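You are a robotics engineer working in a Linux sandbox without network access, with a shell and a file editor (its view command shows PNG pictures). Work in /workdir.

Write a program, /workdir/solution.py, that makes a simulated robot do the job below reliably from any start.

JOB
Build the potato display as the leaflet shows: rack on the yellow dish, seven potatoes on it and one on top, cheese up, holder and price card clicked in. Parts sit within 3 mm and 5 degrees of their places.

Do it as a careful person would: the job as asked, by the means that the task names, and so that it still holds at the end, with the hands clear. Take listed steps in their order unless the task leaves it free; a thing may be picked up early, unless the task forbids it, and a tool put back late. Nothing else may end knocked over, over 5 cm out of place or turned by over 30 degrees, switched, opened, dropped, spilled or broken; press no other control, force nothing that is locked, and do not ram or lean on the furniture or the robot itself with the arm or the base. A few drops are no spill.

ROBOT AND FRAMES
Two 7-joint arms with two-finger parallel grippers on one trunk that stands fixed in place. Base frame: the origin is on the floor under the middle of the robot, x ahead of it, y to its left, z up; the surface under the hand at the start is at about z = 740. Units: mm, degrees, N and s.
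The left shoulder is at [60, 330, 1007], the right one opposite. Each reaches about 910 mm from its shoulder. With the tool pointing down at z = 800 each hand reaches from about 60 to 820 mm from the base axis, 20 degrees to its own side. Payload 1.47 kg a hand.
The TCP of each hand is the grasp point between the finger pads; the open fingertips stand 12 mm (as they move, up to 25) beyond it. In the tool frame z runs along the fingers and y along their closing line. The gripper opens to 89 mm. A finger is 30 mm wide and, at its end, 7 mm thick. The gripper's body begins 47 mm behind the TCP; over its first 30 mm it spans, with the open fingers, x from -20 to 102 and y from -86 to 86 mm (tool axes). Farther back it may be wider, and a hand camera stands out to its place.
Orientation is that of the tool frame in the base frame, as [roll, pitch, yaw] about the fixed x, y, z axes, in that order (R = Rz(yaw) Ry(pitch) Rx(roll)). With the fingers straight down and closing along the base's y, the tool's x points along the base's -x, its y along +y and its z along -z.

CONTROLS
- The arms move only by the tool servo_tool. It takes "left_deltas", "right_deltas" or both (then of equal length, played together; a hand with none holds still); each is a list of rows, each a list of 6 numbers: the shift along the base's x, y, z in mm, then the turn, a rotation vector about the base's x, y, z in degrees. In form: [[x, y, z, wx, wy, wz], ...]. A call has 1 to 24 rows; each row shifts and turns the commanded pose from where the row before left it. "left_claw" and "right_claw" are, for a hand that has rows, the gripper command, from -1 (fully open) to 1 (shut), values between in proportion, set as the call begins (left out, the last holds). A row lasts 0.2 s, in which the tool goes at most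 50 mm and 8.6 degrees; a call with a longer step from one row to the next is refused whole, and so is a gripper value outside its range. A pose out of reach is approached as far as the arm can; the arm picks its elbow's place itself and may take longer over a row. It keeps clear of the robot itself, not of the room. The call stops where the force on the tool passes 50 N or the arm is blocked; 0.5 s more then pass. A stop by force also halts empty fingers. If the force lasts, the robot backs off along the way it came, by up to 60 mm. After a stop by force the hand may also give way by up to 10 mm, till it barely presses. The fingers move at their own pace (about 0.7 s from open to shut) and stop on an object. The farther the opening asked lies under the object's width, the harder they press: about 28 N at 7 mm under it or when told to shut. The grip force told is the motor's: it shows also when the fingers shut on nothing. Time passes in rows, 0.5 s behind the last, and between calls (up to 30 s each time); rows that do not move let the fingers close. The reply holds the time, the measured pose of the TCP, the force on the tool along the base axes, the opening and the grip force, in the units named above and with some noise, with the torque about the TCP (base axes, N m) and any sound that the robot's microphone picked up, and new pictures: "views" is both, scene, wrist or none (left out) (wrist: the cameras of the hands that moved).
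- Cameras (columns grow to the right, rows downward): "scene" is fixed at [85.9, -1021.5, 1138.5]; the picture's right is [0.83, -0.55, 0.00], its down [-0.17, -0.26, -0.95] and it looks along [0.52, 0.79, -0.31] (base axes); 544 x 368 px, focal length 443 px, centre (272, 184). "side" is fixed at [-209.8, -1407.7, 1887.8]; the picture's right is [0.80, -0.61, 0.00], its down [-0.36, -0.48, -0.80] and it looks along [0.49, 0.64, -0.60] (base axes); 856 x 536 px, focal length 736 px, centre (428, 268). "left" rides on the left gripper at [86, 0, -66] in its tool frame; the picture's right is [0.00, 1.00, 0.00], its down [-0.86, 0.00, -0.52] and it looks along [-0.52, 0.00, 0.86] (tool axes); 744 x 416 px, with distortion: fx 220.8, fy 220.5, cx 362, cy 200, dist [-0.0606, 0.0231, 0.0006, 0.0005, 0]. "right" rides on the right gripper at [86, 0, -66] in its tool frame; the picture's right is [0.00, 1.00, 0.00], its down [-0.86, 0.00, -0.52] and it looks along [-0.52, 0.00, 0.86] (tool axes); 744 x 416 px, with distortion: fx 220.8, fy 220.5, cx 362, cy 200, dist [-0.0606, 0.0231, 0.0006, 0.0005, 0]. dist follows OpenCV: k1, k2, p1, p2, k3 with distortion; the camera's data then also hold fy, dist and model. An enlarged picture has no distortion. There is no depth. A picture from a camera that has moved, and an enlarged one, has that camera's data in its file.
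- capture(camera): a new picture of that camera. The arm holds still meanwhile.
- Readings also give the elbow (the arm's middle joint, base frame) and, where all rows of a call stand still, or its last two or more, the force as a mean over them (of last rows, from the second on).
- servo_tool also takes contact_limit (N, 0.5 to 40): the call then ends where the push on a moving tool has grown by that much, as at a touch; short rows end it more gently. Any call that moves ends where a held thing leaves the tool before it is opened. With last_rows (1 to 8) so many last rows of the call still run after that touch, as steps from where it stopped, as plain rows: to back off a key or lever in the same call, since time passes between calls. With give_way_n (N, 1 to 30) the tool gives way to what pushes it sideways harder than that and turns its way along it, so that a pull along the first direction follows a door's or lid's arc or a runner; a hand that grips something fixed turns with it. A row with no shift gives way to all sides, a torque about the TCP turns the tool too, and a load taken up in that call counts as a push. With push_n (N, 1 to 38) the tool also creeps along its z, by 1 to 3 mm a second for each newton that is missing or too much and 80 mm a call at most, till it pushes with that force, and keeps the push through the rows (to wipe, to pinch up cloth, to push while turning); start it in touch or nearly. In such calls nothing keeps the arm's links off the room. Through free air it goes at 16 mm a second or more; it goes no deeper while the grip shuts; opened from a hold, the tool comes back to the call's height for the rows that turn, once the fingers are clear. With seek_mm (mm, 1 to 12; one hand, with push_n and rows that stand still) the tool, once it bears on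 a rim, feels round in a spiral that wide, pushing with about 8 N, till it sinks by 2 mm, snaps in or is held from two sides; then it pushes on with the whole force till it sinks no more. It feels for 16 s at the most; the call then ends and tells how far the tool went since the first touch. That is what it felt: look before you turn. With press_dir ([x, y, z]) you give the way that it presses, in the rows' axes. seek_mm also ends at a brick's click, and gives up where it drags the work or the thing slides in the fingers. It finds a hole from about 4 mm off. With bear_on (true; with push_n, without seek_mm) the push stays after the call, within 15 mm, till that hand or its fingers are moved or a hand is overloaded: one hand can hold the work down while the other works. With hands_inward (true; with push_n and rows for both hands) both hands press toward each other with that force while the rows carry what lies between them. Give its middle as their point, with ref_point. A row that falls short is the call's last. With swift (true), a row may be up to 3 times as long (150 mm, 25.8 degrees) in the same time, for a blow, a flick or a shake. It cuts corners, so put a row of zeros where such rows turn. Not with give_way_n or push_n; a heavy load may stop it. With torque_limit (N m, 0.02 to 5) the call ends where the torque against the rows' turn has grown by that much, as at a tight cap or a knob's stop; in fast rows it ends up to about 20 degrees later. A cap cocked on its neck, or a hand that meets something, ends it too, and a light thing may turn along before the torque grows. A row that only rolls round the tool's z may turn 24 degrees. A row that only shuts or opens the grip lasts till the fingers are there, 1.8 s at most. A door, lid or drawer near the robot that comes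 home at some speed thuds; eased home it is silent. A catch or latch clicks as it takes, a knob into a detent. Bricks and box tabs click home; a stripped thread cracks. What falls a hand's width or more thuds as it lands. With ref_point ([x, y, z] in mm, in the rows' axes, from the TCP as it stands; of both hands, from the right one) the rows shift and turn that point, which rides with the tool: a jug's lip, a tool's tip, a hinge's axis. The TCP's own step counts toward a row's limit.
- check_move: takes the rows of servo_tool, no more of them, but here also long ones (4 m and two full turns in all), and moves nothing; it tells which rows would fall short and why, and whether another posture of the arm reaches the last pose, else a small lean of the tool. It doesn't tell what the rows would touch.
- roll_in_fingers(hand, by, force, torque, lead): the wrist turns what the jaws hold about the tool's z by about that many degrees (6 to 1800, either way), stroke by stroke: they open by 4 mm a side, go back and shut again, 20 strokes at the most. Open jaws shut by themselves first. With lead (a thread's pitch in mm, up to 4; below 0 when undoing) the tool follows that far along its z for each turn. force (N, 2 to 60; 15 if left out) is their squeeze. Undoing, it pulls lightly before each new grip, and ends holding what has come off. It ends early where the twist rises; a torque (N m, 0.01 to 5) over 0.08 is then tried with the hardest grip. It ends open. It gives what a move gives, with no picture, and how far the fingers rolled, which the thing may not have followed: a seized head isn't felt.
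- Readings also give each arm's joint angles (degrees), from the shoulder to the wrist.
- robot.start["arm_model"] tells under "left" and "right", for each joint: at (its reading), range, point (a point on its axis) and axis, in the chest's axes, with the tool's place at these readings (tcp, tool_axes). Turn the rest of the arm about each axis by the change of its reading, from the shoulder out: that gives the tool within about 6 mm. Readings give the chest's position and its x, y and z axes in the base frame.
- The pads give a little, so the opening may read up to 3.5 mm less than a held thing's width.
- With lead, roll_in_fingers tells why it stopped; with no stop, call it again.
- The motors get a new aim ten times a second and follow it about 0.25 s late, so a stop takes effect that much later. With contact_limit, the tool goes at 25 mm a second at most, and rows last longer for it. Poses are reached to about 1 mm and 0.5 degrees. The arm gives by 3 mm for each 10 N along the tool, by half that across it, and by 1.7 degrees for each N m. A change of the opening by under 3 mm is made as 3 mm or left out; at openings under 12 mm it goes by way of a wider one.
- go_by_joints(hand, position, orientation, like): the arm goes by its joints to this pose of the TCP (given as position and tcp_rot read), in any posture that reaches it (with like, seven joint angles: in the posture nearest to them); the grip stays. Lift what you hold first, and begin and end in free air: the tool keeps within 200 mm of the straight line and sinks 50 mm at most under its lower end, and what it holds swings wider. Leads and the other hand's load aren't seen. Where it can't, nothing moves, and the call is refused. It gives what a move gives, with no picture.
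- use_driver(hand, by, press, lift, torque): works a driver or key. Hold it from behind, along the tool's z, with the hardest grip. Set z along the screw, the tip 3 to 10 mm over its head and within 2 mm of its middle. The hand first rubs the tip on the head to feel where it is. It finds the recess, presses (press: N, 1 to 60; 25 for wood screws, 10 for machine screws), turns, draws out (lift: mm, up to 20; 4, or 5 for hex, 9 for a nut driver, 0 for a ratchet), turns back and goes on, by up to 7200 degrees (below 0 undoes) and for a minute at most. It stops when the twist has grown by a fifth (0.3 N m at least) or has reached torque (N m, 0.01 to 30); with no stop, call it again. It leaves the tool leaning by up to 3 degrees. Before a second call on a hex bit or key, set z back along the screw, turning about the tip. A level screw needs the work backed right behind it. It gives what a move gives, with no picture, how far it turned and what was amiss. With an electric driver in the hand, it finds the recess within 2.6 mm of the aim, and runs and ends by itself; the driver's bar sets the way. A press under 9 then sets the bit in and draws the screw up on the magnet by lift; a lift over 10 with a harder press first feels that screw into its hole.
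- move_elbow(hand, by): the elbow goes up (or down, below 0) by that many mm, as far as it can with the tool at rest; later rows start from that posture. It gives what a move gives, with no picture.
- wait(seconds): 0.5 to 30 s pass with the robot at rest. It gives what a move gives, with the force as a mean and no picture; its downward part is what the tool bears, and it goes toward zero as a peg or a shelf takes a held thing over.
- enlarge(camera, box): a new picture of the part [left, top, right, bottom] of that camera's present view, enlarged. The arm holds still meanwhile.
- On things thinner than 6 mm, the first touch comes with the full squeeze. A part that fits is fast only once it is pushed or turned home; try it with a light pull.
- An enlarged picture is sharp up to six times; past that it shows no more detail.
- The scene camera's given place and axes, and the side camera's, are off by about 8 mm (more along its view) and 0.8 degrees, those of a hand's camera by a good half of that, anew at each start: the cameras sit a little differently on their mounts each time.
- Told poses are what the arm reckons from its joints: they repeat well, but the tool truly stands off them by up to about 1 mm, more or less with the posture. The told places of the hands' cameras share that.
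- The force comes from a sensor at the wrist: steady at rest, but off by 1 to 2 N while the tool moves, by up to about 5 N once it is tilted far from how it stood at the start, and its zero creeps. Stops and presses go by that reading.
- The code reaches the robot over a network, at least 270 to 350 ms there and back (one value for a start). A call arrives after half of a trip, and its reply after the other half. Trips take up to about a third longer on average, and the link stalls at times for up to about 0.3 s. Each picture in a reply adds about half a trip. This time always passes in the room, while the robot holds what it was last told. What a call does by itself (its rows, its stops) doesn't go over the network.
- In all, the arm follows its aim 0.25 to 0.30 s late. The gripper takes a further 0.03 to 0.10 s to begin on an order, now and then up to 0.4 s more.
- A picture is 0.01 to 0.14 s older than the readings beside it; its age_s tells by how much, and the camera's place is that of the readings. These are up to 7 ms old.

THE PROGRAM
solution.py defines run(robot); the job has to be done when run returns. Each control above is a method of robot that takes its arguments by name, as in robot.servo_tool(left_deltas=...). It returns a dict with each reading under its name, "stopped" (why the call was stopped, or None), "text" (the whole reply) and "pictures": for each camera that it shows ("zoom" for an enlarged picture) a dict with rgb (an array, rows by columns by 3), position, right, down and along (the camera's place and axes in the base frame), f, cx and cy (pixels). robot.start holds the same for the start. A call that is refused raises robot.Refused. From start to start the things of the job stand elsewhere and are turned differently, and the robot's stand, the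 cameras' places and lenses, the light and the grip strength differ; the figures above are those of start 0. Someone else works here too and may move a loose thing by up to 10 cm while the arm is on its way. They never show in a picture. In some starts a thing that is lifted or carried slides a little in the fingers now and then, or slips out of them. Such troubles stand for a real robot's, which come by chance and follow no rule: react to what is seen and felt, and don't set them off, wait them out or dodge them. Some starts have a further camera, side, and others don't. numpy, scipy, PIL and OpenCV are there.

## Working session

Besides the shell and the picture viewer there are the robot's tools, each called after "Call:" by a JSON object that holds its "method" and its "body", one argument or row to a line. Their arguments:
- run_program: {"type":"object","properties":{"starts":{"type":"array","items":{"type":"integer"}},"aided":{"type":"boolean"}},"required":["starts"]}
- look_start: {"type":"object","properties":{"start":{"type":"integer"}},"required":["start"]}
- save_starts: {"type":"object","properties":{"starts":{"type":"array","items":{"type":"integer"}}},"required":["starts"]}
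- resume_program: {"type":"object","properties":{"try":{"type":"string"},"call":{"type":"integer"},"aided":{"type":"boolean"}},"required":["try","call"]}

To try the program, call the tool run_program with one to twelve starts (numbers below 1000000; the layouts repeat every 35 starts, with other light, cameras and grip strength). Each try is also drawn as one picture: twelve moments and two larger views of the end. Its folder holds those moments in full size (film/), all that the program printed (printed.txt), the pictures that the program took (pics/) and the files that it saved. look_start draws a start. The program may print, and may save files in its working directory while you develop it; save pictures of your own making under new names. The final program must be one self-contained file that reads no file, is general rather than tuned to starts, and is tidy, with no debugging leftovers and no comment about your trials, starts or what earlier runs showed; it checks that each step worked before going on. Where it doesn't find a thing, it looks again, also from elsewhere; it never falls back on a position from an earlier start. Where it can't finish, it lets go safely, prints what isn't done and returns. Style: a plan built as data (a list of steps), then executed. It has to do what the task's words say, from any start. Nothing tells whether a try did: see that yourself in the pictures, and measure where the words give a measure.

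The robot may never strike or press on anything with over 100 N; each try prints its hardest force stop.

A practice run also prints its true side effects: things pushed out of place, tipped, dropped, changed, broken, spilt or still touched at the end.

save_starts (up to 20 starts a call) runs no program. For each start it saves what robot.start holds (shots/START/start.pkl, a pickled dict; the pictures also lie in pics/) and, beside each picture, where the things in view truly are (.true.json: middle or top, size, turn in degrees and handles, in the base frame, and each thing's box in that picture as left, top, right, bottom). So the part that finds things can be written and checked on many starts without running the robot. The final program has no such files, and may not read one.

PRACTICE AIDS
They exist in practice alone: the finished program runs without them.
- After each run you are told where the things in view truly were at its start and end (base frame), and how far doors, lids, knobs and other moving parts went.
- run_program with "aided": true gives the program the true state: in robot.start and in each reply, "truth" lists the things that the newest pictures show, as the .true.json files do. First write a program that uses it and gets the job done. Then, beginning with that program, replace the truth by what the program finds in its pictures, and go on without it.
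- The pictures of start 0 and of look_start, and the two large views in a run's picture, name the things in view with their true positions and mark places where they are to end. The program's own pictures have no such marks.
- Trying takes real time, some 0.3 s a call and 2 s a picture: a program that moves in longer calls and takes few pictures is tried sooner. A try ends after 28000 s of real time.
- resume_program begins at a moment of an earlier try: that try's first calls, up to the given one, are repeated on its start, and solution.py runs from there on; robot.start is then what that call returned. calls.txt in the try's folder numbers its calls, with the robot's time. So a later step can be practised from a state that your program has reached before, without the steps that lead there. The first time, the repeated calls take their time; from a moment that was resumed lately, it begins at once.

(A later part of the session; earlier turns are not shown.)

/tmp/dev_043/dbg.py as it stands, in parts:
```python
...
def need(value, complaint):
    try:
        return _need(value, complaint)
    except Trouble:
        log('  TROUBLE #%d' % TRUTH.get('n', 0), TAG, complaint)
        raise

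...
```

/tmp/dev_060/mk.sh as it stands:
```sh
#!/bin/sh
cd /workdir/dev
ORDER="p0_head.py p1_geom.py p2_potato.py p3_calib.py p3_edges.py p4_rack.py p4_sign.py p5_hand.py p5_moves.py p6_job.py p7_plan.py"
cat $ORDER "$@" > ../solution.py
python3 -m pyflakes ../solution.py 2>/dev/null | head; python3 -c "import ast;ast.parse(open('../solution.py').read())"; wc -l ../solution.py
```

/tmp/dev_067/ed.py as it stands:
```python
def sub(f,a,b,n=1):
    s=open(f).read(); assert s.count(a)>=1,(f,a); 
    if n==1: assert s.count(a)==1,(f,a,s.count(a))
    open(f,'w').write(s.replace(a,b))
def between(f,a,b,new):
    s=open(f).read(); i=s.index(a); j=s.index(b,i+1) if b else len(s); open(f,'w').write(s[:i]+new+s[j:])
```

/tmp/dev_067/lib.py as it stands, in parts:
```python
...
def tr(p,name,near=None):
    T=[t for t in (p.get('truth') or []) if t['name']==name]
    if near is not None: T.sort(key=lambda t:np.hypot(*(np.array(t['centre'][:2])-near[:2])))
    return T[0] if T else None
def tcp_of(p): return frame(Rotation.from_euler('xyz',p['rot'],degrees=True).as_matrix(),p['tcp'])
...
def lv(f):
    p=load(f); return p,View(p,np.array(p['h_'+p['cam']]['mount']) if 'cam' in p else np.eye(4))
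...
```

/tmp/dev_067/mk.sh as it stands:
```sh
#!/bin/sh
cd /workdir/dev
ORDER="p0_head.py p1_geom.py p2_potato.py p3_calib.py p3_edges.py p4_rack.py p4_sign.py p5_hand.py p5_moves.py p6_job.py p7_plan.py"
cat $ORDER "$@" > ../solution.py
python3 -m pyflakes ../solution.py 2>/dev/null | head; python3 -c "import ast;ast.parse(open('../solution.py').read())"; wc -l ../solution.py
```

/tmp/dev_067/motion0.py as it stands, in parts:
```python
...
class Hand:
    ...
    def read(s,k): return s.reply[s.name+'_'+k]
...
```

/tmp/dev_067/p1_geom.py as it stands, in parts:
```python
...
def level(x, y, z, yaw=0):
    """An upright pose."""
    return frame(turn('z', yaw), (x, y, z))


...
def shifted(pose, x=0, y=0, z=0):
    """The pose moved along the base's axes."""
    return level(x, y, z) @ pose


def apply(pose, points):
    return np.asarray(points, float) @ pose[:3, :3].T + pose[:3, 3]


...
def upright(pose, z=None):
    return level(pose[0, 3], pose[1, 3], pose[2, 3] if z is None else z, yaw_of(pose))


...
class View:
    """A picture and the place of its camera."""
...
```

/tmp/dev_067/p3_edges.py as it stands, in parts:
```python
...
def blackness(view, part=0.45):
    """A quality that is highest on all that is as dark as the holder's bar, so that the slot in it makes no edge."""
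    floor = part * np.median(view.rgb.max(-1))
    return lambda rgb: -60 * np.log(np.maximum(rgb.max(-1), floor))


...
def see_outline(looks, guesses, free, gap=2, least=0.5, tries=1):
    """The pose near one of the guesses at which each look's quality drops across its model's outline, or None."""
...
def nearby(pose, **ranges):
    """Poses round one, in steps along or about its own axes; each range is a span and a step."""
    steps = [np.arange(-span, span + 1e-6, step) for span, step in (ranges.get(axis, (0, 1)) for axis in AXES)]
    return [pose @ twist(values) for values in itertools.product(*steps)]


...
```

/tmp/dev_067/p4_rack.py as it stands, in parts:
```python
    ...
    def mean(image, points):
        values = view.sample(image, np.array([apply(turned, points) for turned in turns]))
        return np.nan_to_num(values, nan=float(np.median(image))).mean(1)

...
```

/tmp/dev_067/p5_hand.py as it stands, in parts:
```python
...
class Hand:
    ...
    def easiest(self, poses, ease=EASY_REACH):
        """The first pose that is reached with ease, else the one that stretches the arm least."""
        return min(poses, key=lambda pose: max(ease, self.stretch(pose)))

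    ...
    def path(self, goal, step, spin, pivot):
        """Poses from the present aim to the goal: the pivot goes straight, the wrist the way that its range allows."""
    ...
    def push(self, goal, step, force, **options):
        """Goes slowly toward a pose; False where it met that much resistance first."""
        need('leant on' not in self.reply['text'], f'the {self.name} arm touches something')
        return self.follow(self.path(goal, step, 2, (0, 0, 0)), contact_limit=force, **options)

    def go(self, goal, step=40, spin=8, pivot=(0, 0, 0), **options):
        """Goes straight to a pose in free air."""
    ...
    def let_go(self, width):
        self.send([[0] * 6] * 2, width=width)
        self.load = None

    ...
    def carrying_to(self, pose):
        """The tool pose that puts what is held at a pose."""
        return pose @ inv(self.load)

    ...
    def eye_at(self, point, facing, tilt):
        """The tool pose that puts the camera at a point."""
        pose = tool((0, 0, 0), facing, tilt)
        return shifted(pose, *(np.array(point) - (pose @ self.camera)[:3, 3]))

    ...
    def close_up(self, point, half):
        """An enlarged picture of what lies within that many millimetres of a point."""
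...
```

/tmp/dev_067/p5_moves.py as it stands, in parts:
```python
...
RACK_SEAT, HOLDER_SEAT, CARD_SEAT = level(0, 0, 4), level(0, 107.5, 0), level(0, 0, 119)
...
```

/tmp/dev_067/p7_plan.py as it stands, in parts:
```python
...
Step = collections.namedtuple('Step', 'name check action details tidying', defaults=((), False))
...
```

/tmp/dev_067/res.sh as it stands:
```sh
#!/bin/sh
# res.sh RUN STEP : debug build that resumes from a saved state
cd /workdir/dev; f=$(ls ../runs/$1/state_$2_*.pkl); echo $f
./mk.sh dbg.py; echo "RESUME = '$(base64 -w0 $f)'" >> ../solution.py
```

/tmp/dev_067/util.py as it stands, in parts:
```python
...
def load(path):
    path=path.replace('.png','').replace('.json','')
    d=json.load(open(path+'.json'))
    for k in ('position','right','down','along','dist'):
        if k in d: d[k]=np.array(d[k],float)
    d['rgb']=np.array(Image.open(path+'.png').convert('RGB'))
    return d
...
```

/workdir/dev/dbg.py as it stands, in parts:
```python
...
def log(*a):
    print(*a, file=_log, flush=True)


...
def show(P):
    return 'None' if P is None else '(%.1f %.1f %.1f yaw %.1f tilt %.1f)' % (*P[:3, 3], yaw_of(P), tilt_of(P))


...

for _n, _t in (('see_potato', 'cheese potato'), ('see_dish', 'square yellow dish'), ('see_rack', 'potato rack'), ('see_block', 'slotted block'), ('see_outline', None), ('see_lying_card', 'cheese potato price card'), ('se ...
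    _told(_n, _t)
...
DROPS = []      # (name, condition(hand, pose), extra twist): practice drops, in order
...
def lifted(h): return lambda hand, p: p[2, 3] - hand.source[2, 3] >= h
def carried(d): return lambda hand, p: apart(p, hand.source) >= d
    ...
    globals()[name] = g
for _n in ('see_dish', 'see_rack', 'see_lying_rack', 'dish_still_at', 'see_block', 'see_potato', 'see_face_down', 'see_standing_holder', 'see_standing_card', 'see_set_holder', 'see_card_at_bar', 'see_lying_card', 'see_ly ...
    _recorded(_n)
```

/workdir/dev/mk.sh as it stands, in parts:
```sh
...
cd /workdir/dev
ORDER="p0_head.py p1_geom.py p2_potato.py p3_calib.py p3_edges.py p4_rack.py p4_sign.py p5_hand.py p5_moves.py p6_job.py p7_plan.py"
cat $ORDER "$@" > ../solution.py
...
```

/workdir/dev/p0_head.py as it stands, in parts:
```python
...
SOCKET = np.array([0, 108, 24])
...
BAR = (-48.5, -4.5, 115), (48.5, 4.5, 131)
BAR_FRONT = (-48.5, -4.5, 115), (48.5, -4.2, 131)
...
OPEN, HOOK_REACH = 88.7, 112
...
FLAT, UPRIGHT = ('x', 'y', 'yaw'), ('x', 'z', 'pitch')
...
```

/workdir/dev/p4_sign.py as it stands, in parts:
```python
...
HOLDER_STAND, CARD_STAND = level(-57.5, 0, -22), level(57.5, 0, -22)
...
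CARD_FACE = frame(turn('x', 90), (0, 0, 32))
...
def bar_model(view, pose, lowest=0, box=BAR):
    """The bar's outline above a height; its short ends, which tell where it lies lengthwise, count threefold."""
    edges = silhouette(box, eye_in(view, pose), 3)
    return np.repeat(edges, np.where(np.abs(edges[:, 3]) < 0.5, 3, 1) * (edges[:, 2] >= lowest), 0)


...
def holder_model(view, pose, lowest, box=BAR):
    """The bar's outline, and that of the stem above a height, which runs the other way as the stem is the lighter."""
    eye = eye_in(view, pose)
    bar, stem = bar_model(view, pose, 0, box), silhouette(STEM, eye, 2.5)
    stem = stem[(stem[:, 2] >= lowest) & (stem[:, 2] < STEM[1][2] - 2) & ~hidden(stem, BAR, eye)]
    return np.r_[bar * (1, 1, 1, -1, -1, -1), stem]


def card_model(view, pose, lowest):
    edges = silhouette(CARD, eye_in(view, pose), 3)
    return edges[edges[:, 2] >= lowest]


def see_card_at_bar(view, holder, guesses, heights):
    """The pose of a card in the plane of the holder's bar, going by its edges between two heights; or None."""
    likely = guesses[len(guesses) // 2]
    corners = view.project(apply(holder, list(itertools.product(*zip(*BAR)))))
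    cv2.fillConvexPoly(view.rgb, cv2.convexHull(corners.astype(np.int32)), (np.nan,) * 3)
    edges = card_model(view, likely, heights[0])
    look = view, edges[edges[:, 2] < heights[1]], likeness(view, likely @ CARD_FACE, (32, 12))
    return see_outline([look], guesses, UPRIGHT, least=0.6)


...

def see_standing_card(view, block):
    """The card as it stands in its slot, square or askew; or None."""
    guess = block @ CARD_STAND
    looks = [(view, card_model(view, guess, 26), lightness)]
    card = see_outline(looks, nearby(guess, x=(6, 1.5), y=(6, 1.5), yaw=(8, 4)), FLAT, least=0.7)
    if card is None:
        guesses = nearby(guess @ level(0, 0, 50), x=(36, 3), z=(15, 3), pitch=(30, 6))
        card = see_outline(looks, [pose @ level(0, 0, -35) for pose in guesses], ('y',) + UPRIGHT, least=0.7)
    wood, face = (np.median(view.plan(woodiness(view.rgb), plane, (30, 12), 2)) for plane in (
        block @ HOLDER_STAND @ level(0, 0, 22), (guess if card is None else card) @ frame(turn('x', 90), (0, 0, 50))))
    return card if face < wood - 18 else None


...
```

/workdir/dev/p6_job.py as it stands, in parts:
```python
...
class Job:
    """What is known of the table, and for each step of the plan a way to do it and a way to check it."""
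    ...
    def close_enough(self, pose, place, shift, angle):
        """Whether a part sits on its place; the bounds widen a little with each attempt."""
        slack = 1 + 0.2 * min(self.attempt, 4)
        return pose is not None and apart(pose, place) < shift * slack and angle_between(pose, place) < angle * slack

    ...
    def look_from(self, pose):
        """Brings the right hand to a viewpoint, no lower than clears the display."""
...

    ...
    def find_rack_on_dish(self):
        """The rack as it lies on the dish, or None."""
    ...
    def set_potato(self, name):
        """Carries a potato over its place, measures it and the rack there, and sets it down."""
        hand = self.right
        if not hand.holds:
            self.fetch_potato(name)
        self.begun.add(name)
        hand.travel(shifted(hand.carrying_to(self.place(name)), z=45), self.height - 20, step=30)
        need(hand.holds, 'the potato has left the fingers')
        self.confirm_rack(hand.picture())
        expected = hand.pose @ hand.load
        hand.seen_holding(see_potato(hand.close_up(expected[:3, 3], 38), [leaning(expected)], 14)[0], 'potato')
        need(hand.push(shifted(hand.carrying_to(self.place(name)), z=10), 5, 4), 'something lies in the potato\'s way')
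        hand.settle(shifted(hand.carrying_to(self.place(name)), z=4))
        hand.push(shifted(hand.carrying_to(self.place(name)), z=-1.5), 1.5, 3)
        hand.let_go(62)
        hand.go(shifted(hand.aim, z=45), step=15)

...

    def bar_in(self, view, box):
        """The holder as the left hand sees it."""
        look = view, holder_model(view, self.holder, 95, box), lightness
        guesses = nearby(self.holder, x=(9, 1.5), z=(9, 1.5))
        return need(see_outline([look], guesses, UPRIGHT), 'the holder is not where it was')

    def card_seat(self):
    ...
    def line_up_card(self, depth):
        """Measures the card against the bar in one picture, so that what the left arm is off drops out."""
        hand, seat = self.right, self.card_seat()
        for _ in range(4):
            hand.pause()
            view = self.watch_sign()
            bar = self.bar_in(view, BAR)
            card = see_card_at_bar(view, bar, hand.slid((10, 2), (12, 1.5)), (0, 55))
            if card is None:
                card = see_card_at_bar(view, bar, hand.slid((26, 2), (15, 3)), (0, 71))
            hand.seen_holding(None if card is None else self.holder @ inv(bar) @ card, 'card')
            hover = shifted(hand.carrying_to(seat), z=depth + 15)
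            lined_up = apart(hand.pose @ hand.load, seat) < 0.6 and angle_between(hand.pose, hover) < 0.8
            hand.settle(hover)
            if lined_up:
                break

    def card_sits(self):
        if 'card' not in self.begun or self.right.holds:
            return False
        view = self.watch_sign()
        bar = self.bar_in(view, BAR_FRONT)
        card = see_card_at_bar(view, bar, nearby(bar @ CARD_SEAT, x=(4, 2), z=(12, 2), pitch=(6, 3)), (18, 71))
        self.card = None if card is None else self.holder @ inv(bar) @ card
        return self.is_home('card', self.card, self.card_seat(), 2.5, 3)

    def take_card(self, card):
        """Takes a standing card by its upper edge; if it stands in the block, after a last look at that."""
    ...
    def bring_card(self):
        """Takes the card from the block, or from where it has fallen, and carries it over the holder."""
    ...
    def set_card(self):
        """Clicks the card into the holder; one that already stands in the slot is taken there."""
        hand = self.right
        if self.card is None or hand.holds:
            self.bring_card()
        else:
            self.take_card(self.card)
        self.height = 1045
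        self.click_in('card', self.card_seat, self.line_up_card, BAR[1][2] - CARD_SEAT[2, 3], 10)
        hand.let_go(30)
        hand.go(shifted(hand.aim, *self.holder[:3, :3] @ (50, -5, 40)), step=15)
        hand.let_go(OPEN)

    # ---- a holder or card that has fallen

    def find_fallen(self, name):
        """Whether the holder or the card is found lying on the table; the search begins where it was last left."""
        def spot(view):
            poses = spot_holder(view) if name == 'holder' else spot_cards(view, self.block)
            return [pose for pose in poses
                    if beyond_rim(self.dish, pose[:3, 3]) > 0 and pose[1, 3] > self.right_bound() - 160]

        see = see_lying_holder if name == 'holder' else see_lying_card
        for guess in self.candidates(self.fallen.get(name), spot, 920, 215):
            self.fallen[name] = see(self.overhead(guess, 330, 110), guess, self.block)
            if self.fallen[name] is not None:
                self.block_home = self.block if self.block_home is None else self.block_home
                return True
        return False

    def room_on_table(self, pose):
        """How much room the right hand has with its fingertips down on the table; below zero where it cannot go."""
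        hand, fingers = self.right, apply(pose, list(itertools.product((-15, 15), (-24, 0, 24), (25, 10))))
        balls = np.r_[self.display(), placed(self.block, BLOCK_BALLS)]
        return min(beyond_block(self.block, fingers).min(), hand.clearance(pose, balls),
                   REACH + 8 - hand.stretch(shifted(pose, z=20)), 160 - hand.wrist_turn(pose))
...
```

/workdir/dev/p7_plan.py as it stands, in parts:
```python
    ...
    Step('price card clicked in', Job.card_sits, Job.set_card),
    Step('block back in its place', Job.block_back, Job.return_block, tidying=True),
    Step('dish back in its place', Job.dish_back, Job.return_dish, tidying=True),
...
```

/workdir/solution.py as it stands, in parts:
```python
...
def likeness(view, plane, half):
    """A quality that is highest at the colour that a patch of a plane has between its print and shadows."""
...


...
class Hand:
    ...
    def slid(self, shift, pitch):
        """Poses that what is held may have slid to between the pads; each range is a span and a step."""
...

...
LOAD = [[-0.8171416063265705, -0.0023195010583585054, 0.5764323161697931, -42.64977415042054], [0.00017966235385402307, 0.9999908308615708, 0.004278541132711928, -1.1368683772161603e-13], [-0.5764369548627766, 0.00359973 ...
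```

View /tmp/v.png

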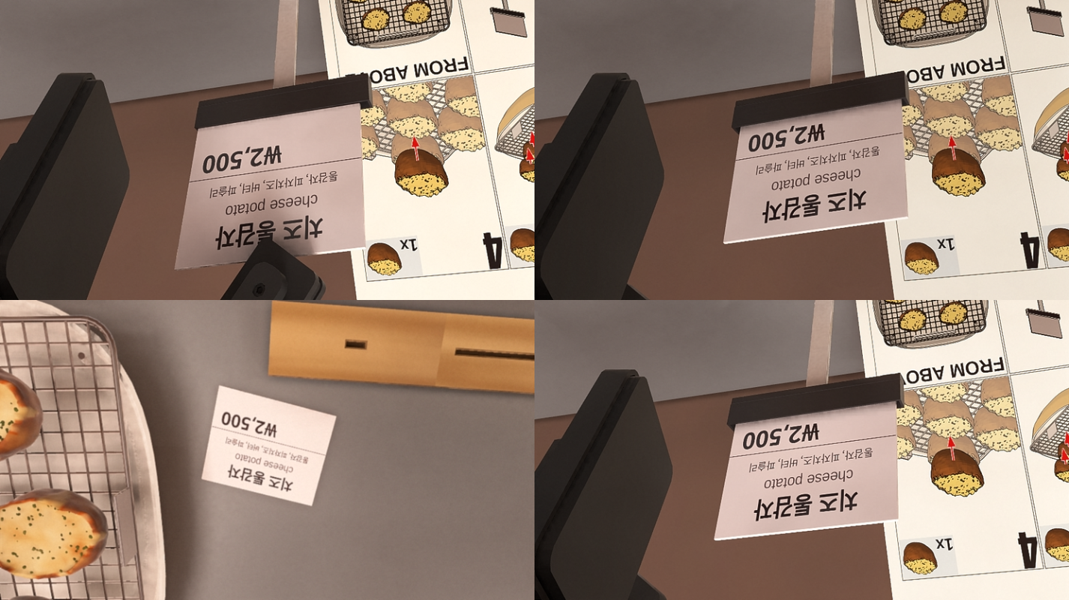

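```bash
cd /workdir/dev; cat > /tmp/s8.py <<'E'
from lib import *
import re
R=[]
for f in sorted(glob.glob('../runs/0[2-9]*/log.txt')):
    L=open(f).read().split('\n'); run=f.split('/')[2]
    if not any(l.startswith('DONE price') for l in L): continue
    off=[eval(m[1]) for l in L if (m:=re.match(r'\s+OFF holdersits (\[.*\]) True',l))]
    if not off: continue
    def rel(pattern,name,zmin):
        for j in sorted(glob.glob(os.path.dirname(f)+'/*'+pattern+'*.json'))[::-1][:4]:
            T={t['name']:t for t in (json.load(open(j)).get('truth') or [])}
            if 'potato rack' in T and name in T and T[name]['centre'][2]>zmin:
                r=T['potato rack']; return apply(inv(level(*r['centre'],r['yaw'])),T[name]['centre'])[:2]-(0,107.5)
        return np.full(2,np.nan)
    R.append((run,*off[-1][:2],*rel('holdersits','card holder',870),*rel('cardsits','card holder',870),*rel('cardsits','cheese potato price card',960)))
A=np.array([r[1:] for r in R],float); ok=np.isfinite(A).all(1)&(np.abs(A).max(1)<9); A=A[ok]; print(len(A))
for k,n in enumerate('offx offy h0x h0y h1x h1y cx cy'.split()): print(n,'mean %.2f sd %.2f'%(A[:,k].mean(),A[:,k].std()),np.percentile(A[:,k],(0,5,50,95,100)))
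d=np.hypot(A[:,6],A[:,7]); print('card >2',(d>2).sum(),'>2.5',(d>2.5).sum(),'>3',(d>3).sum())
print(np.corrcoef(A[:,1],A[:,7])[0,1],np.corrcoef(A[:,0],A[:,6])[0,1])
E
./py /tmp/s8.py; sed -n 1,123p p4_rack.py; grep -A12 "ACT price" ../runs/059_start271/log.txt | cut -c1-200
```

```text
131
offx mean -0.25 sd 0.46 [-1.6  -1.05 -0.2   0.5   1.1 ]
offy mean 0.86 sd 0.71 [-1.  -0.3  1.   1.9  2.3]
h0x mean -0.24 sd 0.72 [-1.9  -1.39 -0.29  1.    1.55]
h0y mean 0.73 sd 0.55 [-0.5  -0.33  0.61  1.66  1.78]
h1x mean -0.16 sd 0.75 [-2.27 -1.36 -0.12  1.    1.55]
h1y mean 0.65 sd 0.46 [-0.5  -0.12  0.57  1.58  1.78]
cx mean -0.40 sd 1.19 [-6.21 -2.19 -0.38  1.45  2.  ]
cy mean 0.99 sd 0.79 [-1.5  -0.36  0.79  2.15  2.78]
card >2 30 >2.5 15 >3 6
0.587726276803114 0.4846036675080894


# ---------------------------------------------------------------- seeing the dish and the rack

def dish_model():
    angle = np.radians(np.arange(0, 360, 3.0))
    radius = DISH_HALF / (np.abs(np.cos(angle)) ** SQUARENESS + np.abs(np.sin(angle)) ** SQUARENESS) ** (1 / SQUARENESS)
    return outline(loop(np.c_[radius * np.cos(angle), radius * np.sin(angle), 0 * angle]), 50)


def rack_model():
    """The middle of each piece of wire between two crossings, the frame's straight parts included."""
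    wires, cells = (np.arange(20) - 9.5) * PITCH, (np.arange(19) - 9) * PITCH
    pieces = [(a, b) for a in wires for b in cells if abs(a) + abs(b) < 18 * PITCH]
    return np.array([(a, b, 0.8 * (abs(a) < 110), 0, 1, 0) for a, b in pieces]
                    + [(b, a, -0.8 * (abs(a) < 110), 1, 0, 0) for a, b in pieces])


DISH, RACK = dish_model(), rack_model()
RACK_REAR = RACK[(RACK[:, 1] > 75) & (np.abs(RACK[:, 0]) > 28)]


def beyond_rim(dish, points):
    """About how far outside the dish's rim each point lies."""
    local = np.abs(apply(inv(dish), points)[..., :2])
    return (local ** SQUARENESS).sum(-1) ** (1 / SQUARENESS) - DISH_HALF


def spot_dish(view):
    """Rough poses of large white things in a wide picture, likeliest first."""
    radius = np.hypot(*stencil_axes(200, 8))
    score = stand_out(table_map(view, whiteness(view.rgb), RIM_Z, 8), radius < 125, (radius > 160) & (radius < 200))
    return [level(*table_point(row, column, 8), RIM_Z, -90) for value, row, column in peaks(score, 3, 20) if value > 15]


def see_dish(view, guess):
    """The pose of the dish's rim near a guess, its y axis pointing away from the robot, or None."""
    guesses = nearby(guess, x=(24, 4), y=(24, 4), yaw=(40, 10))
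    pose = see_outline([(view, DISH, whiteness)], guesses, FLAT + ('z',), gap=4, tries=10)
    if pose is None or abs(pose[2, 3] - RIM_Z) > 6:
        return None
    return level(*pose[:3, 3], yaw_of(guess) + wrap(yaw_of(pose) - yaw_of(guess), 90))


def dish_still_at(view, dish):
    """Whether the stretch of rim that shows beside a rack held over it lies where it did."""
    eye = eye_in(view, dish)
    arc = DISH[(DISH[:, 0] * np.sign(eye[0]) > 127) & (DISH[:, 1] * np.sign(eye[1]) > -40), :3]
    inside, outside = (view.sample(whiteness(view.rgb), apply(dish, arc[:, None] * parts[:, None]))
                       for parts in (np.linspace(0.96, 0.995, 8), np.linspace(1.035, 1.1, 8)))
    return np.mean(inside.max(1) > 1.08 * outside.max(1)) > 0.6


def wiriness(view, point):
    """High on thin grey things; NaN on and beside black and coloured things."""
    scale = view.scale(point)
    image = cv2.GaussianBlur(view.rgb, (0, 0), max(0.6, 0.45 * scale))
    ground = cv2.medianBlur(np.clip(image, 0, 255).astype(np.uint8), max(5, int(7 * scale) | 1)).astype(np.float32)
    detail = cv2.GaussianBlur(norm(image - ground, axis=-1), (0, 0), max(0.5, 0.5 * scale))
    plain = (ground.max(-1) > 45) & (ground.min(-1) > 0.55 * ground.max(-1))
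    plain = cv2.erode(plain.astype(np.uint8), np.ones((5, 5)))
    return np.where(plain, np.tanh(detail / (6 + 0.06 * ground.mean(-1))), np.nan)


def spot_rack(view, height):
    """Rough poses of wiry squares at a height, likeliest first; at the table's height white things don't count."""
    wires = table_map(view, np.nan_to_num(wiriness(view, (*TABLE_MIDDLE, height))), height, 2)
    grey = cv2.GaussianBlur(table_map(view, view.rgb.mean(-1), height, 2), (5, 5), 2)
    white = (grey > 1.25 * np.nanmedian(grey)) & (height < RIM_Z)
    wires = cv2.GaussianBlur(wires * ~white, (3, 3), 2)[::3, ::3]
    scores = []
    for yaw in range(0, 90, 6):
        side = np.abs(stencil_axes(204, 6, yaw)).max(0)
        scores.append(np.nan_to_num(stand_out(wires, side < 118, (side > 126) & (side < 146)), nan=-1))
    return [level(*table_point(row, column, 6), height, 6 * np.argmax(scores, 0)[row, column])
            for value, row, column in peaks(np.max(scores, 0), 3, 25) if value > 0.05]


def grid_contrast(view, wires, poses, model):
    """For each pose and piece of wire, how much more wiry the picture is on it than beside it."""
    gaps = model[:, :3] + PITCH / 2 * model[:, [4, 3, 5]] * np.sign(model[:, :3])
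    on, off = (view.sample(wires, np.array([apply(pose, points) for pose in poses])) for points in (model[:, :3], gaps))
    return on - off


def see_rack(view, guesses, free=AXES, count_cells=True, model=RACK):
    """The pose of the rack near one of the guesses, or None."""
    wires = wiriness(view, guesses[0][:3, 3])
    pose = guesses[np.nansum(grid_contrast(view, wires, guesses, model[::3]), 1).argmax()]
    visible = model[np.isfinite(view.sample(wires, apply(pose, model[None, :, :3]))[0])]
    if len(visible) < 30:
        return None
    pose = fit_outline([(view, visible, wire_response)], pose, (4, 3), free)[0]
    if count_cells:
        poses = [pose @ level(x * PITCH, y * PITCH, 0) for x in (0, -1, 1) for y in (0, -1, 1)]
        contrast = grid_contrast(view, wires, poses, RACK)
        usual = np.nansum(contrast[0]) / max(1, np.isfinite(contrast[0]).sum())
        pose = poses[np.nansum(contrast - 0.5 * usual, 1).argmax()]
    pose, share = fit_outline([(view, visible, wire_response)], pose, (3, 2), free)
    return pose if share > 0.4 else None


def rack_way_round(view, pose):
    """Of the rack's four quarter turns the one that has the socket and the sharp corner where they are seen."""
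    wires = np.nan_to_num(wiriness(view, pose[:3, 3]))
    grey = cv2.GaussianBlur(view.rgb.mean(-1), (0, 0), 0.7)
    corner = np.r_[line((-117.5, -117.5, 0), (-117.5, -112, 0), 5), line((-117.5, -117.5, 0), (-112, -117.5, 0), 5)]
    mouth = SOCKET + line((-4, 0, -2), (4, 0, -2), 5)
    lips = np.r_[mouth + (0, 4.3, 2), mouth + (0, -4.3, 2)]
    darkest, lightest = cv2.erode(grey, np.ones((3, 3))), cv2.dilate(grey, np.ones((3, 3)))
    turns = [pose @ level(0, 0, 0, yaw) for yaw in (0, 90, 180, 270)]

    def mean(image, points):
        values = view.sample(image, np.array([apply(turned, points) for turned in turns]))
        return np.nan_to_num(values, nan=float(np.median(image))).mean(1)

    score = mean(wires, corner) + 1.5 * (1 - mean(darkest, mouth) / mean(lightest, lips))
    return turns[score.argmax()] if score.max() - np.sort(score)[-2] > 0.25 else None


def see_lying_rack(view, guess):
    pose = see_rack(view, nearby(guess, x=(18, 2), y=(18, 2), yaw=(6, 1.5)), free=FLAT)
    return None if pose is None else rack_way_round(view, pose)
ACT price card clicked in #728 1114s R [-5, 23, 41, 91, -30, 57, 45] [213, -310, 1262]
    130_findblock_rz see_block (771.1 -381.5 768.0 yaw -106.1 tilt 0.0) 0.92 T(771 -382 754 yaw -106 tilt 0)
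    130_findblock_rz see_outline (754.5 -436.9 746.0 yaw -106.2 tilt 0.0) 1.00 
    131_takecard_rw see_outline (772.1 -381.1 768.0 yaw -105.5 tilt 0.0) 0.69 
    132_lineupcard_lz see_outline (703.8 -50.0 816.8 yaw -79.4 tilt 0.4) 0.79 
    132_lineupcard_lz see_outline (704.7 -58.2 966.1 yaw -79.2 tilt 0.4) 0.93 
    in hand card [9.3, -0.0, -0.1, 0.0, 0.1, -0.0]
    133_lineupcard_lz see_outline (703.7 -49.8 816.8 yaw -79.4 tilt 0.4) 0.78 
    133_lineupcard_lz see_outline (703.3 -48.1 963.2 yaw -79.7 tilt 0.5) 0.88 
    in hand card [-0.4, 0.0, 0.2, 0.0, -0.1, -0.0]
    134_lineupcard_lz see_outline (703.8 -50.0 816.9 yaw -79.4 tilt 0.4) 0.78 
    134_lineupcard_lz see_outline (703.5 -49.3 963.0 yaw -79.7 tilt 0.5) 0.87 
    in hand card [0.0, 0.0, -0.3, -0.0, 0.1, -0.0]
```

View /workdir/start0/pics/000_right.png

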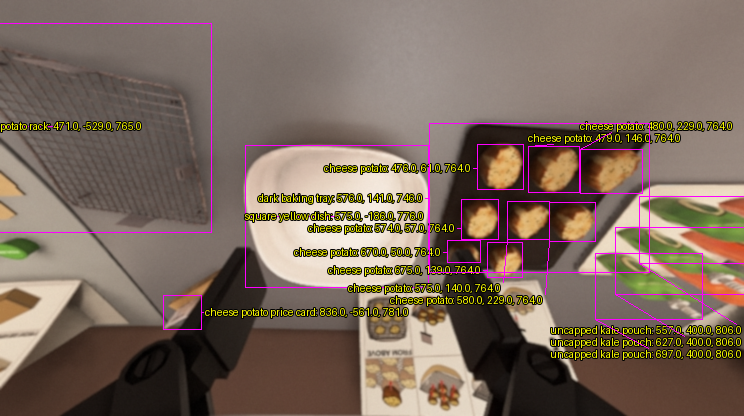

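```bash
cd /workdir/dev; cat > /tmp/e3.py <<'E'
from ed import sub, between
sub('p4_sign.py', '''def see_standing_card(view, block):''', '''def see_sign(view, plumb):
    """How the holder leans in its socket, going by what shows of its bar beside the card from above; or None."""
    edges = bar_model(view, plumb, BAR[1][2])
    look = view, edges[np.abs(edges[:, 1]) > 2], blackness(view)
    return see_outline([look], nearby(plumb, roll=(4, 0.5), pitch=(4, 0.5), yaw=(3, 1.5)), ('roll', 'pitch', 'yaw'))


def see_standing_card(view, block):''')
sub('p6_job.py', '''    def bar_in(self, view, box):
        """The holder as the left hand sees it."""
        look = view, holder_model(view, self.holder, 95, box), lightness
        guesses = nearby(self.holder, x=(9, 1.5), z=(9, 1.5))
        return need(see_outline([look], guesses, UPRIGHT), 'the holder is not where it was')
''', '''    def bar_in(self, view, *boxes):
        """The holder as the left hand sees it, going by the first shape of its bar that fits."""
        looks = ((view, holder_model(view, self.holder, 95, box), lightness) for box in boxes)
        fits = (see_outline([look], nearby(self.holder, x=(9, 1.5), z=(9, 1.5)), UPRIGHT) for look in looks)
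        return need(next((fit for fit in fits if fit is not None), None), 'the holder is not where it was')
''')
sub('p6_job.py', "bar = self.bar_in(view, BAR)\n", "bar = self.bar_in(view, BAR, BAR_FRONT)\n")
sub('p6_job.py', "bar = self.bar_in(view, BAR_FRONT)\n", "bar = self.bar_in(view, BAR_FRONT, BAR)\n")
sub('p6_job.py', '''        hand = self.right
        if self.card is None or hand.holds:
            self.bring_card()
''', '''        if self.card is None or self.right.holds:
            self.bring_card()
''')
sub('p6_job.py', '''BAR[1][2] - CARD_SEAT[2, 3], 10)
        hand.let_go(30)
        hand.go(shifted(hand.aim, *self.holder[:3, :3] @ (50, -5, 40)), step=15)
        hand.let_go(OPEN)
''', '''BAR[1][2] - CARD_SEAT[2, 3], 10)
        self.leave_card()

    def leave_card(self):
        hand = self.right
        hand.let_go(30)
        hand.go(shifted(hand.aim, *self.holder[:3, :3] @ (50, -5, 40)), step=15)
        hand.let_go(OPEN)

    def plumb(self):
        """The pose of a holder that stands upright in the socket."""
        return upright(self.rack) @ level(*SOCKET[:2], 0)

    def sign_upright(self):
        need(self.find_rack_on_dish(), 'the rack is not seen on the dish')
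        hand, bar = self.right, apply(self.plumb(), (0, 0, BAR[1][2]))
        eye = bar + (0, 0, 230 + 15 * self.attempt)
        self.look_from(hand.easiest([hand.eye_at(eye, 0, tilt) for tilt in (10, 20, 30)]))
        self.card = need(see_sign(hand.close_up(bar, 62), self.plumb()), 'the sign is not to be seen') @ CARD_SEAT
        return self.close_enough(self.card, self.plumb() @ CARD_SEAT, 1.6, 3.5)

    def straighten_sign(self):
        """Takes the card again and eases the holder, which has some play in its socket, upright."""
        self.take_card(self.card)
        self.right.push(self.right.carrying_to(self.plumb() @ CARD_SEAT), 0.5, 3)
        self.leave_card()
''')
sub('p7_plan.py', """    Step('block back in its place',""", """    Step('sign upright', Job.sign_upright, Job.straighten_sign),
    Step('block back in its place',""")
sub('dbg.py', "('see_table_corner', None)):", "('see_table_corner', None), ('see_sign', 'cheese potato price card')):")
sub('dbg.py', "'see_set_holder', ", "'see_set_holder', 'see_sign', ")
E
./py /tmp/e3.py; cat > /tmp/s9.py <<'E'
from lib import *
p,v=lv('../runs/069_start313/001_lineupcard_lz.json'); holder=np.array(p['job']['holder'])
import lib
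_fo=fit_outline
def spy(*a):
    r=_fo(*a); print('   share %.2f'%r[1],show(r[0])); return r
lib.fit_outline=spy
for box in (BAR,BAR_FRONT):
    bar=see_outline([(v,holder_model(v,holder,95,box),lightness)],nearby(holder,x=(9,1.5),z=(9,1.5)),UPRIGHT); print(show(bar))
h=p['h_right']; T=tcp_of(h); load=np.array(h['load'])
for sh,pi,hs in (((10,2),(12,1.5),(0,55)),((26,2),(15,3),(0,71))):
    p,v=lv('../runs/069_start313/001_lineupcard_lz.json'); t=time.time()
    c=see_card_at_bar(v,bar,[q@load for q in nearby(T,x=sh,z=sh,pitch=pi)],hs); print(show(c),'%.1fs'%(time.time()-t))
print(tr(p,'cheese potato price card'))
E
./py /tmp/s9.py; head -3 ../runs/069_start313/calls.txt; wc -l ../runs/069_start313/calls.txt; ls ../runs/069_start313/*.pkl
```

```text
   share 0.40 (718.5 -103.0 811.7 yaw -89.5 tilt 3.3)
None
   share 0.79 (718.6 -110.6 816.2 yaw -89.5 tilt 1.3)
(718.6 -110.6 816.2 yaw -89.5 tilt 1.3)
   share 0.69 (718.8 -110.7 970.9 yaw -89.1 tilt 1.3)
(718.8 -110.7 970.9 yaw -89.1 tilt 1.3) 0.1s
   share 0.84 (718.9 -111.1 944.4 yaw -89.1 tilt 0.9)
(718.9 -111.1 944.4 yaw -89.1 tilt 0.9) 0.5s
{'name': 'cheese potato price card', 'centre': [719.0, -112.0, 981.0], 'size': [90.0, 2.0, 70.0], 'yaw': -89.0, 'tilt': 1, 'foot_top_z': [946.0, 1017.0]}
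1 5.7 s servo_tool
2 11.6 s servo_tool
3 13.1 s servo_tool
937 ../runs/069_start313/calls.txt
../runs/069_start313/seen.pkl
../runs/069_start313/state_22_call0.pkl
../runs/069_start313/state_23_call223.pkl
../runs/069_start313/state_24_call237.pkl
../runs/069_start313/state_25_call237.pkl
```

```bash
cd /workdir/dev; cat > /tmp/s10.py <<'E'
from lib import *
import lib,pickle
_fo=fit_outline; S=[0]
def spy(*a):
    r=_fo(*a); S[0]=r[1]; return r
lib.fit_outline=spy
R=[]
F=[f for f in sorted(glob.glob('../runs/0[4-9]*/*lineupcard_lz.json'))]
print(len(F))
for f in F:
    p,v=lv(f); t=tr(p,'cheese potato price card'); h=p['h_right']
    if h['load'] is None or 'holder' not in p['job']: continue
    holder=np.array(p['job']['holder']); T=tcp_of(h); load=np.array(h['load'])
    bar=None
    for box in (BAR,BAR_FRONT):
        bar=see_outline([(v,holder_model(v,holder,95,box),lightness)],nearby(holder,x=(9,1.5),z=(9,1.5)),UPRIGHT)
        if bar is not None: break
    if bar is None: print('no bar',f); continue
    out=[]
    for sh,pi,hs in (((10,2),(12,1.5),(0,55)),((26,2),(15,3),(0,71))):
        v=View(p,np.array(p['h_left']['mount'])); c=see_card_at_bar(v,bar,[q@load for q in nearby(T,x=sh,z=sh,pitch=pi)],hs); out.append((c,S[0]))
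    R.append((f,bar,out,t))
pickle.dump(R,open('/tmp/s10.pkl','wb'))
D=[]
for f,bar,((a,sa),(b,sb)),t in R:
    z=None if t is None else t['centre'][2]-35
    if a is None or b is None or norm(a[:3,3]-b[:3,3])>1 or sb<0.7: print(f[8:],show(a),'%.2f'%sa,show(b),'%.2f'%sb,'true z',z)
    else:
        M=inv(a)@b; D.append((*M[:3,3],Rotation.from_matrix(M[:3,:3]).as_rotvec(degrees=True)[1],sa,sb))
D=np.array(D); print(len(D),D.mean(0),D.std(0),np.abs(D).max(0),D[:,4:].min(0))
E
time ./py /tmp/s10.py
```

```text
317
no bar ../runs/046_start217/141_lineupcard_lz.json
no bar ../runs/046_start217/146_lineupcard_lz.json
no bar ../runs/046_start217/147_lineupcard_lz.json
no bar ../runs/046_start217/148_lineupcard_lz.json
no bar ../runs/046_start217/149_lineupcard_lz.json
no bar ../runs/046_start217/150_lineupcard_lz.json
044_start186/148_lineupcard_lz.json None 0.46 (687.8 -105.0 975.6 yaw -84.8 tilt 0.1) 0.94 true z 972.0
044_start186/149_lineupcard_lz.json None 0.40 (687.6 -105.2 981.5 yaw -84.5 tilt 0.3) 0.89 true z 978.0
044_start186/154_lineupcard_lz.json None 0.48 (688.5 -103.2 975.7 yaw -84.9 tilt 0.3) 0.91 true z 973.0
044_start186/155_lineupcard_lz.json None 0.37 (687.4 -104.2 988.4 yaw -84.5 tilt 0.5) 0.88 true z 986.0
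044_start186/156_lineupcard_lz.json None 0.39 (687.6 -100.8 988.5 yaw -84.4 tilt 2.5) 0.96 true z 986.0
044_start186/157_lineupcard_lz.json None 0.28 None 0.38 true z 998.0
044_start186/162_lineupcard_lz.json None 0.39 (687.5 -104.8 989.1 yaw -84.4 tilt 0.8) 0.88 true z 986.0
044_start186/163_lineupcard_lz.json None 0.33 None 0.42 true z 998.0
044_start186/164_lineupcard_lz.json None 0.30 None 0.28 true z 1003.0
044_start186/165_lineupcard_lz.json None 0.34 None 0.28 true z 1010.0
044_start186/166_lineupcard_lz.json None 0.34 None 0.37 true z 1018.0
044_start186/180_lineupcard_lz.json None 0.48 (687.8 -112.3 983.0 yaw -84.7 tilt 2.6) 0.98 true z 980.0
044_start186/181_lineupcard_lz.json None 0.00 None 0.52 true z 992.0
044_start186/182_lineupcard_lz.json None 0.44 (690.0 -127.8 936.5 yaw -84.7 tilt 2.5) 0.61 true z 1004.0
044_start186/183_lineupcard_lz.json None 0.00 None 0.26 true z 1009.0
044_start186/184_lineupcard_lz.json None 0.34 None 0.38 true z 1022.0
046_start217/142_lineupcard_lz.json (733.5 -145.5 971.8 yaw -88.0 tilt 1.4) 0.67 (733.5 -144.4 945.0 yaw -88.0 tilt 1.9) 0.72 true z 943.0
046_start217/143_lineupcard_lz.json (733.2 -144.8 965.2 yaw -87.9 tilt 1.1) 0.69 (733.1 -144.0 938.6 yaw -87.9 tilt 1.5) 0.69 true z 937.0
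046_start217/144_lineupcard_lz.json (732.5 -145.8 962.9 yaw -86.5 tilt 0.4) 0.66 (732.7 -145.7 936.5 yaw -86.5 tilt 0.4) 0.71 true z 934.0
046_start217/145_lineupcard_lz.json (733.7 -145.2 963.6 yaw -88.2 tilt 1.7) 0.67 (733.6 -145.5 937.2 yaw -88.2 tilt 1.1) 0.72 true z 935.0
053_start59/152_lineupcard_lz.json None 0.52 (630.0 -174.6 941.6 yaw -87.2 tilt 0.8) 0.73 true z 942.0
055_start128/143_lineupcard_lz.json None 0.57 (590.1 -173.7 944.0 yaw -91.3 tilt 0.8) 0.74 true z 944.0
069_start313/001_lineupcard_lz.json (718.8 -110.7 970.9 yaw -89.1 tilt 1.3) 0.69 (718.9 -111.1 944.4 yaw -89.1 tilt 0.9) 0.84 true z 946.0
288 [-0.01 -0.    0.    0.01  0.98  0.98] [0.03 0.01 0.02 0.05 0.04 0.04] [0.15 0.03 0.12 0.19 1.   1.  ] [0.81 0.72]
real	2m57.699s
user	2m44.631s
sys	0m13.689s
```

```bash
cd /workdir/dev; grep -h "cardsits_lz see_outline (... *[0-9.]* [-0-9.]* 9[0-9.]* \|cardsits_lz see_outline ([0-9.]* [-0-9.]* 9" ../runs/0[4-9]*/log.txt | awk '{print $NF}' | sort -n | head -5 | tr '\n' ' '; cat > /tmp/e4.py <<'E'
from ed import sub, between
sub('p6_job.py', """            card = see_card_at_bar(view, bar, hand.slid((10, 2), (12, 1.5)), (0, 55))
            if card is None:
                card = see_card_at_bar(view, bar, hand.slid((26, 2), (15, 3)), (0, 71))
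""", """            card = see_card_at_bar(view, bar, hand.slid((26, 2), (15, 3)), 0)
""")
sub('p6_job.py', "pitch=(6, 3)), (18, 71))", "pitch=(6, 3)), 18)")
sub('p4_sign.py', '''def see_card_at_bar(view, holder, guesses, heights):
    """The pose of a card in the plane of the holder's bar, going by its edges between two heights; or None."""''',
'''def see_card_at_bar(view, holder, guesses, lowest):
    """The pose of a card in the plane of the holder's bar, going by its edges above a height; or None."""''')
sub('p4_sign.py', '''    edges = card_model(view, likely, heights[0])
    look = view, edges[edges[:, 2] < heights[1]], likeness(view, likely @ CARD_FACE, (32, 12))
    return see_outline([look], guesses, UPRIGHT, least=0.6)''', '''    look = view, card_model(view, likely, lowest), likeness(view, likely @ CARD_FACE, (32, 12))
    return see_outline([look], guesses, UPRIGHT, least=0.62)''')
E
./py /tmp/e4.py; cat > /tmp/held.py <<'E'
_r0 = _restored
def _restored(self, robot):
    _r0(self, robot)
    for h in (self.left, self.right):
        h.reply = robot.start; h.aim = h.pose
    h = self.right; h.load = np.array(LOAD); h.load_width = 2.0; h.source = self.block @ CARD_STAND; self.begun.add('card')
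E
python3 - <<'E' >> /tmp/held.py
import json
print('LOAD =',json.load(open('/workdir/runs/068_start313/132_lineupcard_lz.json'))['h_right']['load'])
E
./res.sh 068_start313 22; cat /tmp/held.py >> ../solution.py
```

```text
0.73 0.74 0.77 0.81 0.83 ../runs/068_start313/state_22_call711.pkl
2502 ../solution.py
```

Call:
{"method": "resume_program", "body": {
  "try": "runs/067_start313",
  "call": 690,
  "aided": true
}}

```text
start 313: the program ran to its end; ended at 1142 s after 74 calls; force stops 0; side effects: none; picture: runs/070_start313/film.png
truly, at the start (base frame, mm): square yellow dish middle [613.0, -114.0, 776.0], turned -89.0 degrees; potato rack middle [513.0, -429.0, 765.0], turned -120.0 degrees; cheese potato middle [485.0, 103.0, 764.0], turned -172.0 degrees; cheese potato middle [478.0, 188.0, 764.0], turned -179.0 degrees; cheese potato middle [469.0, 271.0, 764.0], turned 6.0 degrees; cheese potato middle [583.0, 111.0, 764.0], turned -175.0 degrees; cheese potato middle [574.0, 194.0, 764.0], turned 1.0 degrees; cheese potato middle [568.0, 283.0, 764.0], turned -170.0 degrees; cheese potato middle [679.0, 117.0, 764.0], turned 9.0 degrees; cheese potato middle [673.0, 206.0, 764.0], turned -177.0 degrees; card holder middle [762.0, -358.0, 811.0], turned -70.0 degrees; cheese potato price card middle [802.0, -466.0, 781.0], turned -70.0 degrees; uncapped kale pouch middle [557.0, 450.0, 806.0], turned -87.0 degrees; dark baking tray middle [575.0, 195.0, 746.0], turned -85.0 degrees; uncapped kale pouch middle [627.0, 450.0, 806.0], turned -92.0 degrees; uncapped kale pouch middle [697.0, 450.0, 806.0], turned -89.0 degrees
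truly, at the end (base frame, mm): square yellow dish middle [613.0, -114.0, 776.0], turned -89.0 degrees; potato rack middle [613.0, -114.0, 820.0], turned -89.0 degrees; cheese potato middle [681.0, -160.0, 835.0], turned -89.0 degrees; cheese potato middle [681.0, -64.0, 835.0], turned -89.0 degrees; cheese potato middle [612.0, -114.0, 835.0], turned -89.0 degrees; cheese potato middle [613.0, -190.0, 835.0], turned -89.0 degrees; cheese potato middle [610.0, -37.0, 835.0], turned -89.0 degrees; cheese potato middle [541.0, -66.0, 835.0], turned -89.0 degrees; cheese potato middle [541.0, -163.0, 835.0], turned -89.0 degrees; cheese potato middle [611.0, -112.0, 874.0], turned -90.0 degrees; card holder middle [721.0, -113.0, 881.0], turned -89.0 degrees; cheese potato price card middle [721.0, -113.0, 970.0], turned -89.0 degrees; uncapped kale pouch middle [557.0, 450.0, 806.0], turned -87.0 degrees; uncapped carrot pouch middle [557.0, 570.0, 806.0], turned -93.0 degrees; uncapped kale pouch middle [627.0, 450.0, 806.0], turned -92.0 degrees; uncapped carrot pouch middle [627.0, 570.0, 806.0], turned -88.0 degrees
truly, parts that move: pizza box inner wall turns from 90 (shut) to 0 (open) degrees: 0 at the start, 0 to 0 on the way, 0 at the end; pizza box left front ear turns from 90 (shut) to 0 (open) degrees: -0 at the start, -0 to -0 on the way, -0 at the end
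The potato display is built.
```

```bash
cd /workdir/runs; cut -c1-230 070_start313/log.txt; grep straighten 070_start313/trace.txt | cut -c1-150
```

```text
ACT price card clicked in #0 0s R [6, 46, 3, 47, 33, 84, -86] [305, -303, 1174]
    001_lineupcard_lz see_outline None 0.38 
    001_lineupcard_lz see_outline (718.6 -110.5 816.2 yaw -89.5 tilt 1.3) 0.78 
    001_lineupcard_lz see_outline (718.9 -111.0 944.4 yaw -89.1 tilt 0.9) 0.84 
    in hand card [4.5, 0.0, -21.3, 0.0, 0.0, -0.0]
    002_lineupcard_lz see_outline (718.6 -110.5 815.5 yaw -89.5 tilt 1.3) 0.86 
    002_lineupcard_lz see_outline (719.0 -107.4 963.3 yaw -89.7 tilt 1.3) 0.99 
    in hand card [-0.1, 0.0, 1.7, -0.0, 0.1, -0.0]
    ! #20 clickin 1049s r [718.5, -108.8, 1025.9] [0.3, -1.7, 5.9] 2.0 [6, 42, 3, 54, 33, 79, -88] heard: snap
    003_cardsits_lz see_outline (718.6 -111.1 815.4 yaw -89.5 tilt 1.6) 0.83 
    003_cardsits_lz see_outline (718.5 -107.7 933.6 yaw -89.5 tilt 1.5) 0.88 
    OFF cardsits [-0.0, -0.0, -0.7, -0.0, 0.1, -0.0] True
DONE price card clicked in #25 1056s
    004_finddish_rz see_dish (611.8 -115.0 810.7 yaw -89.3 tilt 0.0) 0.86 T(613 -114 776 yaw -89 tilt 0)
    004_finddish_rz see_rack (612.2 -114.7 814.6 yaw -89.3 tilt 0.5) 0.83 T(613 -114 820 yaw -89 tilt 0)
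    005_signupright_rz see_outline (720.2 -113.3 814.6 yaw -89.0 tilt 1.3) 0.96 
    005_signupright_rz see_sign (720.2 -113.3 814.6 yaw -89.0 tilt 1.3) 0.96 T(720 -109 969 yaw -89 tilt 1)
    OFF signupright [-2.8, -0.4, -0.0, 0.2, -1.3, 0.3] False
ACT sign upright #33 1072s R [30, 14, -9, 93, -12, 46, 28] [170, -276, 1278]
    006_finddish_rz see_dish (611.9 -115.0 810.7 yaw -89.3 tilt 0.0) 0.86 T(613 -114 776 yaw -89 tilt 0)
    006_finddish_rz see_rack (612.3 -114.6 814.5 yaw -89.3 tilt 0.5) 0.84 T(613 -114 820 yaw -89 tilt 0)
    007_signupright_rz see_outline (720.3 -113.3 814.5 yaw -89.0 tilt 0.2) 0.99 
    007_signupright_rz see_sign (720.3 -113.3 814.5 yaw -89.0 tilt 0.2) 0.99 T(721 -113 970 yaw -89 tilt 0)
    OFF signupright [-0.0, 0.3, -0.0, -0.2, -0.0, 0.3] True
DONE sign upright #53 1105s
    008_findblock_rz see_block (696.6 -423.7 768.0 yaw -93.8 tilt 0.0) 0.91 T(697 -424 754 yaw -94 tilt 0)
ACT block back in its place #56 1109s R [3, -19, -14, 135, 3, 34, -14] [13, -345, 1301]
    009_findblock_rz see_block (782.4 -410.4 768.0 yaw -70.0 tilt 0.0) 0.88 T(783 -411 754 yaw -70 tilt 0)
DONE block back in its place #65 1130s
DONE dish back in its place #65 1130s
ACT hands clear #65 1130s R [-8, 0, -5, 116, 12, 35, -22] [111, -343, 1300]
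DONE hands clear #74 1142s
real 45 s
44 1091 straightensign r 10 [720.3, -113.3, 1006.1] [-180.0, -55.4, 90.8] F [0.9, -0.3, 0.4] w 2.0 [-8, 44, 17, 64, 45, 74, -100] None
45 1093 straightensign r 2 [720.3, -113.3, 1006.1] [179.2, -55.5, 91.5] F [0.4, -0.5, 0.3] w 30.0 [-8, 44, 17, 65, 46, 74, -100] None
46 1094 straightensign r 5 [715.2, -164.1, 1046.4] [179.1, -55.5, 91.5] F [0.5, -0.5, 0.2] w 30.0 [-12, 42, 17, 62, 45, 81, -99] None
47 1096 straightensign r 2 [715.2, -163.8, 1046.3] [179.1, -55.5, 91.5] F [0.5, -0.8, 0.3] w 88.8 [-12, 42, 17, 62, 45, 81, -99] None
```

```bash
cd /workdir/dev; ./mk.sh dbg.py; cat >> ../solution.py <<'E'
_g = np.random.default_rng()
DROPS += [('card', carried(_g.uniform(5, 120)) if _g.random() < 0.7 else lifted(_g.uniform(45, 90)))]
E
cat rep.py
```

```text
2502 ../solution.py
import sys,glob,re,os
# short report of runs: rep.py 015
for d in sorted(glob.glob('/workdir/runs/%s_*'%sys.argv[1]),key=lambda d:int(d.split('start')[-1])):
    if not os.path.exists(d+'/log.txt'): print(d,'no log'); continue
    L=open(d+'/log.txt').read().split('\n')
    offs=[eval(re.search(r'\[.*\]',l).group()) for l in L if 'OFF' in l and 'True' in l]
    print('==',os.path.basename(d),'acts',sum(l.startswith('ACT') for l in L),'worst off %.1f mm %.1f deg'%(max([(o[0]**2+o[1]**2)**.5 for o in offs]+[0]),max([max(map(abs,o[3:])) for o in offs]+[0])),L[-2][:40])
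    n=0
    for l in L:
        m=re.search(r'in hand \w+ (\[.*\])',l)
        big=m and (max(map(abs,eval(m.group(1))[:3]))>3.5 or max(map(abs,eval(m.group(1))[3:]))>3)
        odd='GRIP' in l and not re.search(r'\((0|180), (0|20), 65\)',l)
        if 'TROUBLE' in l or ('OFF' in l and 'False' in l) or big or odd or ('!' in l and 'snap' not in l) or 'Error' in l:
            n+=1
            if n<=int(sys.argv[2]) if len(sys.argv)>2 else n<=10: print('  ',re.sub(r"'x', ",'',l.strip())[:190])
```

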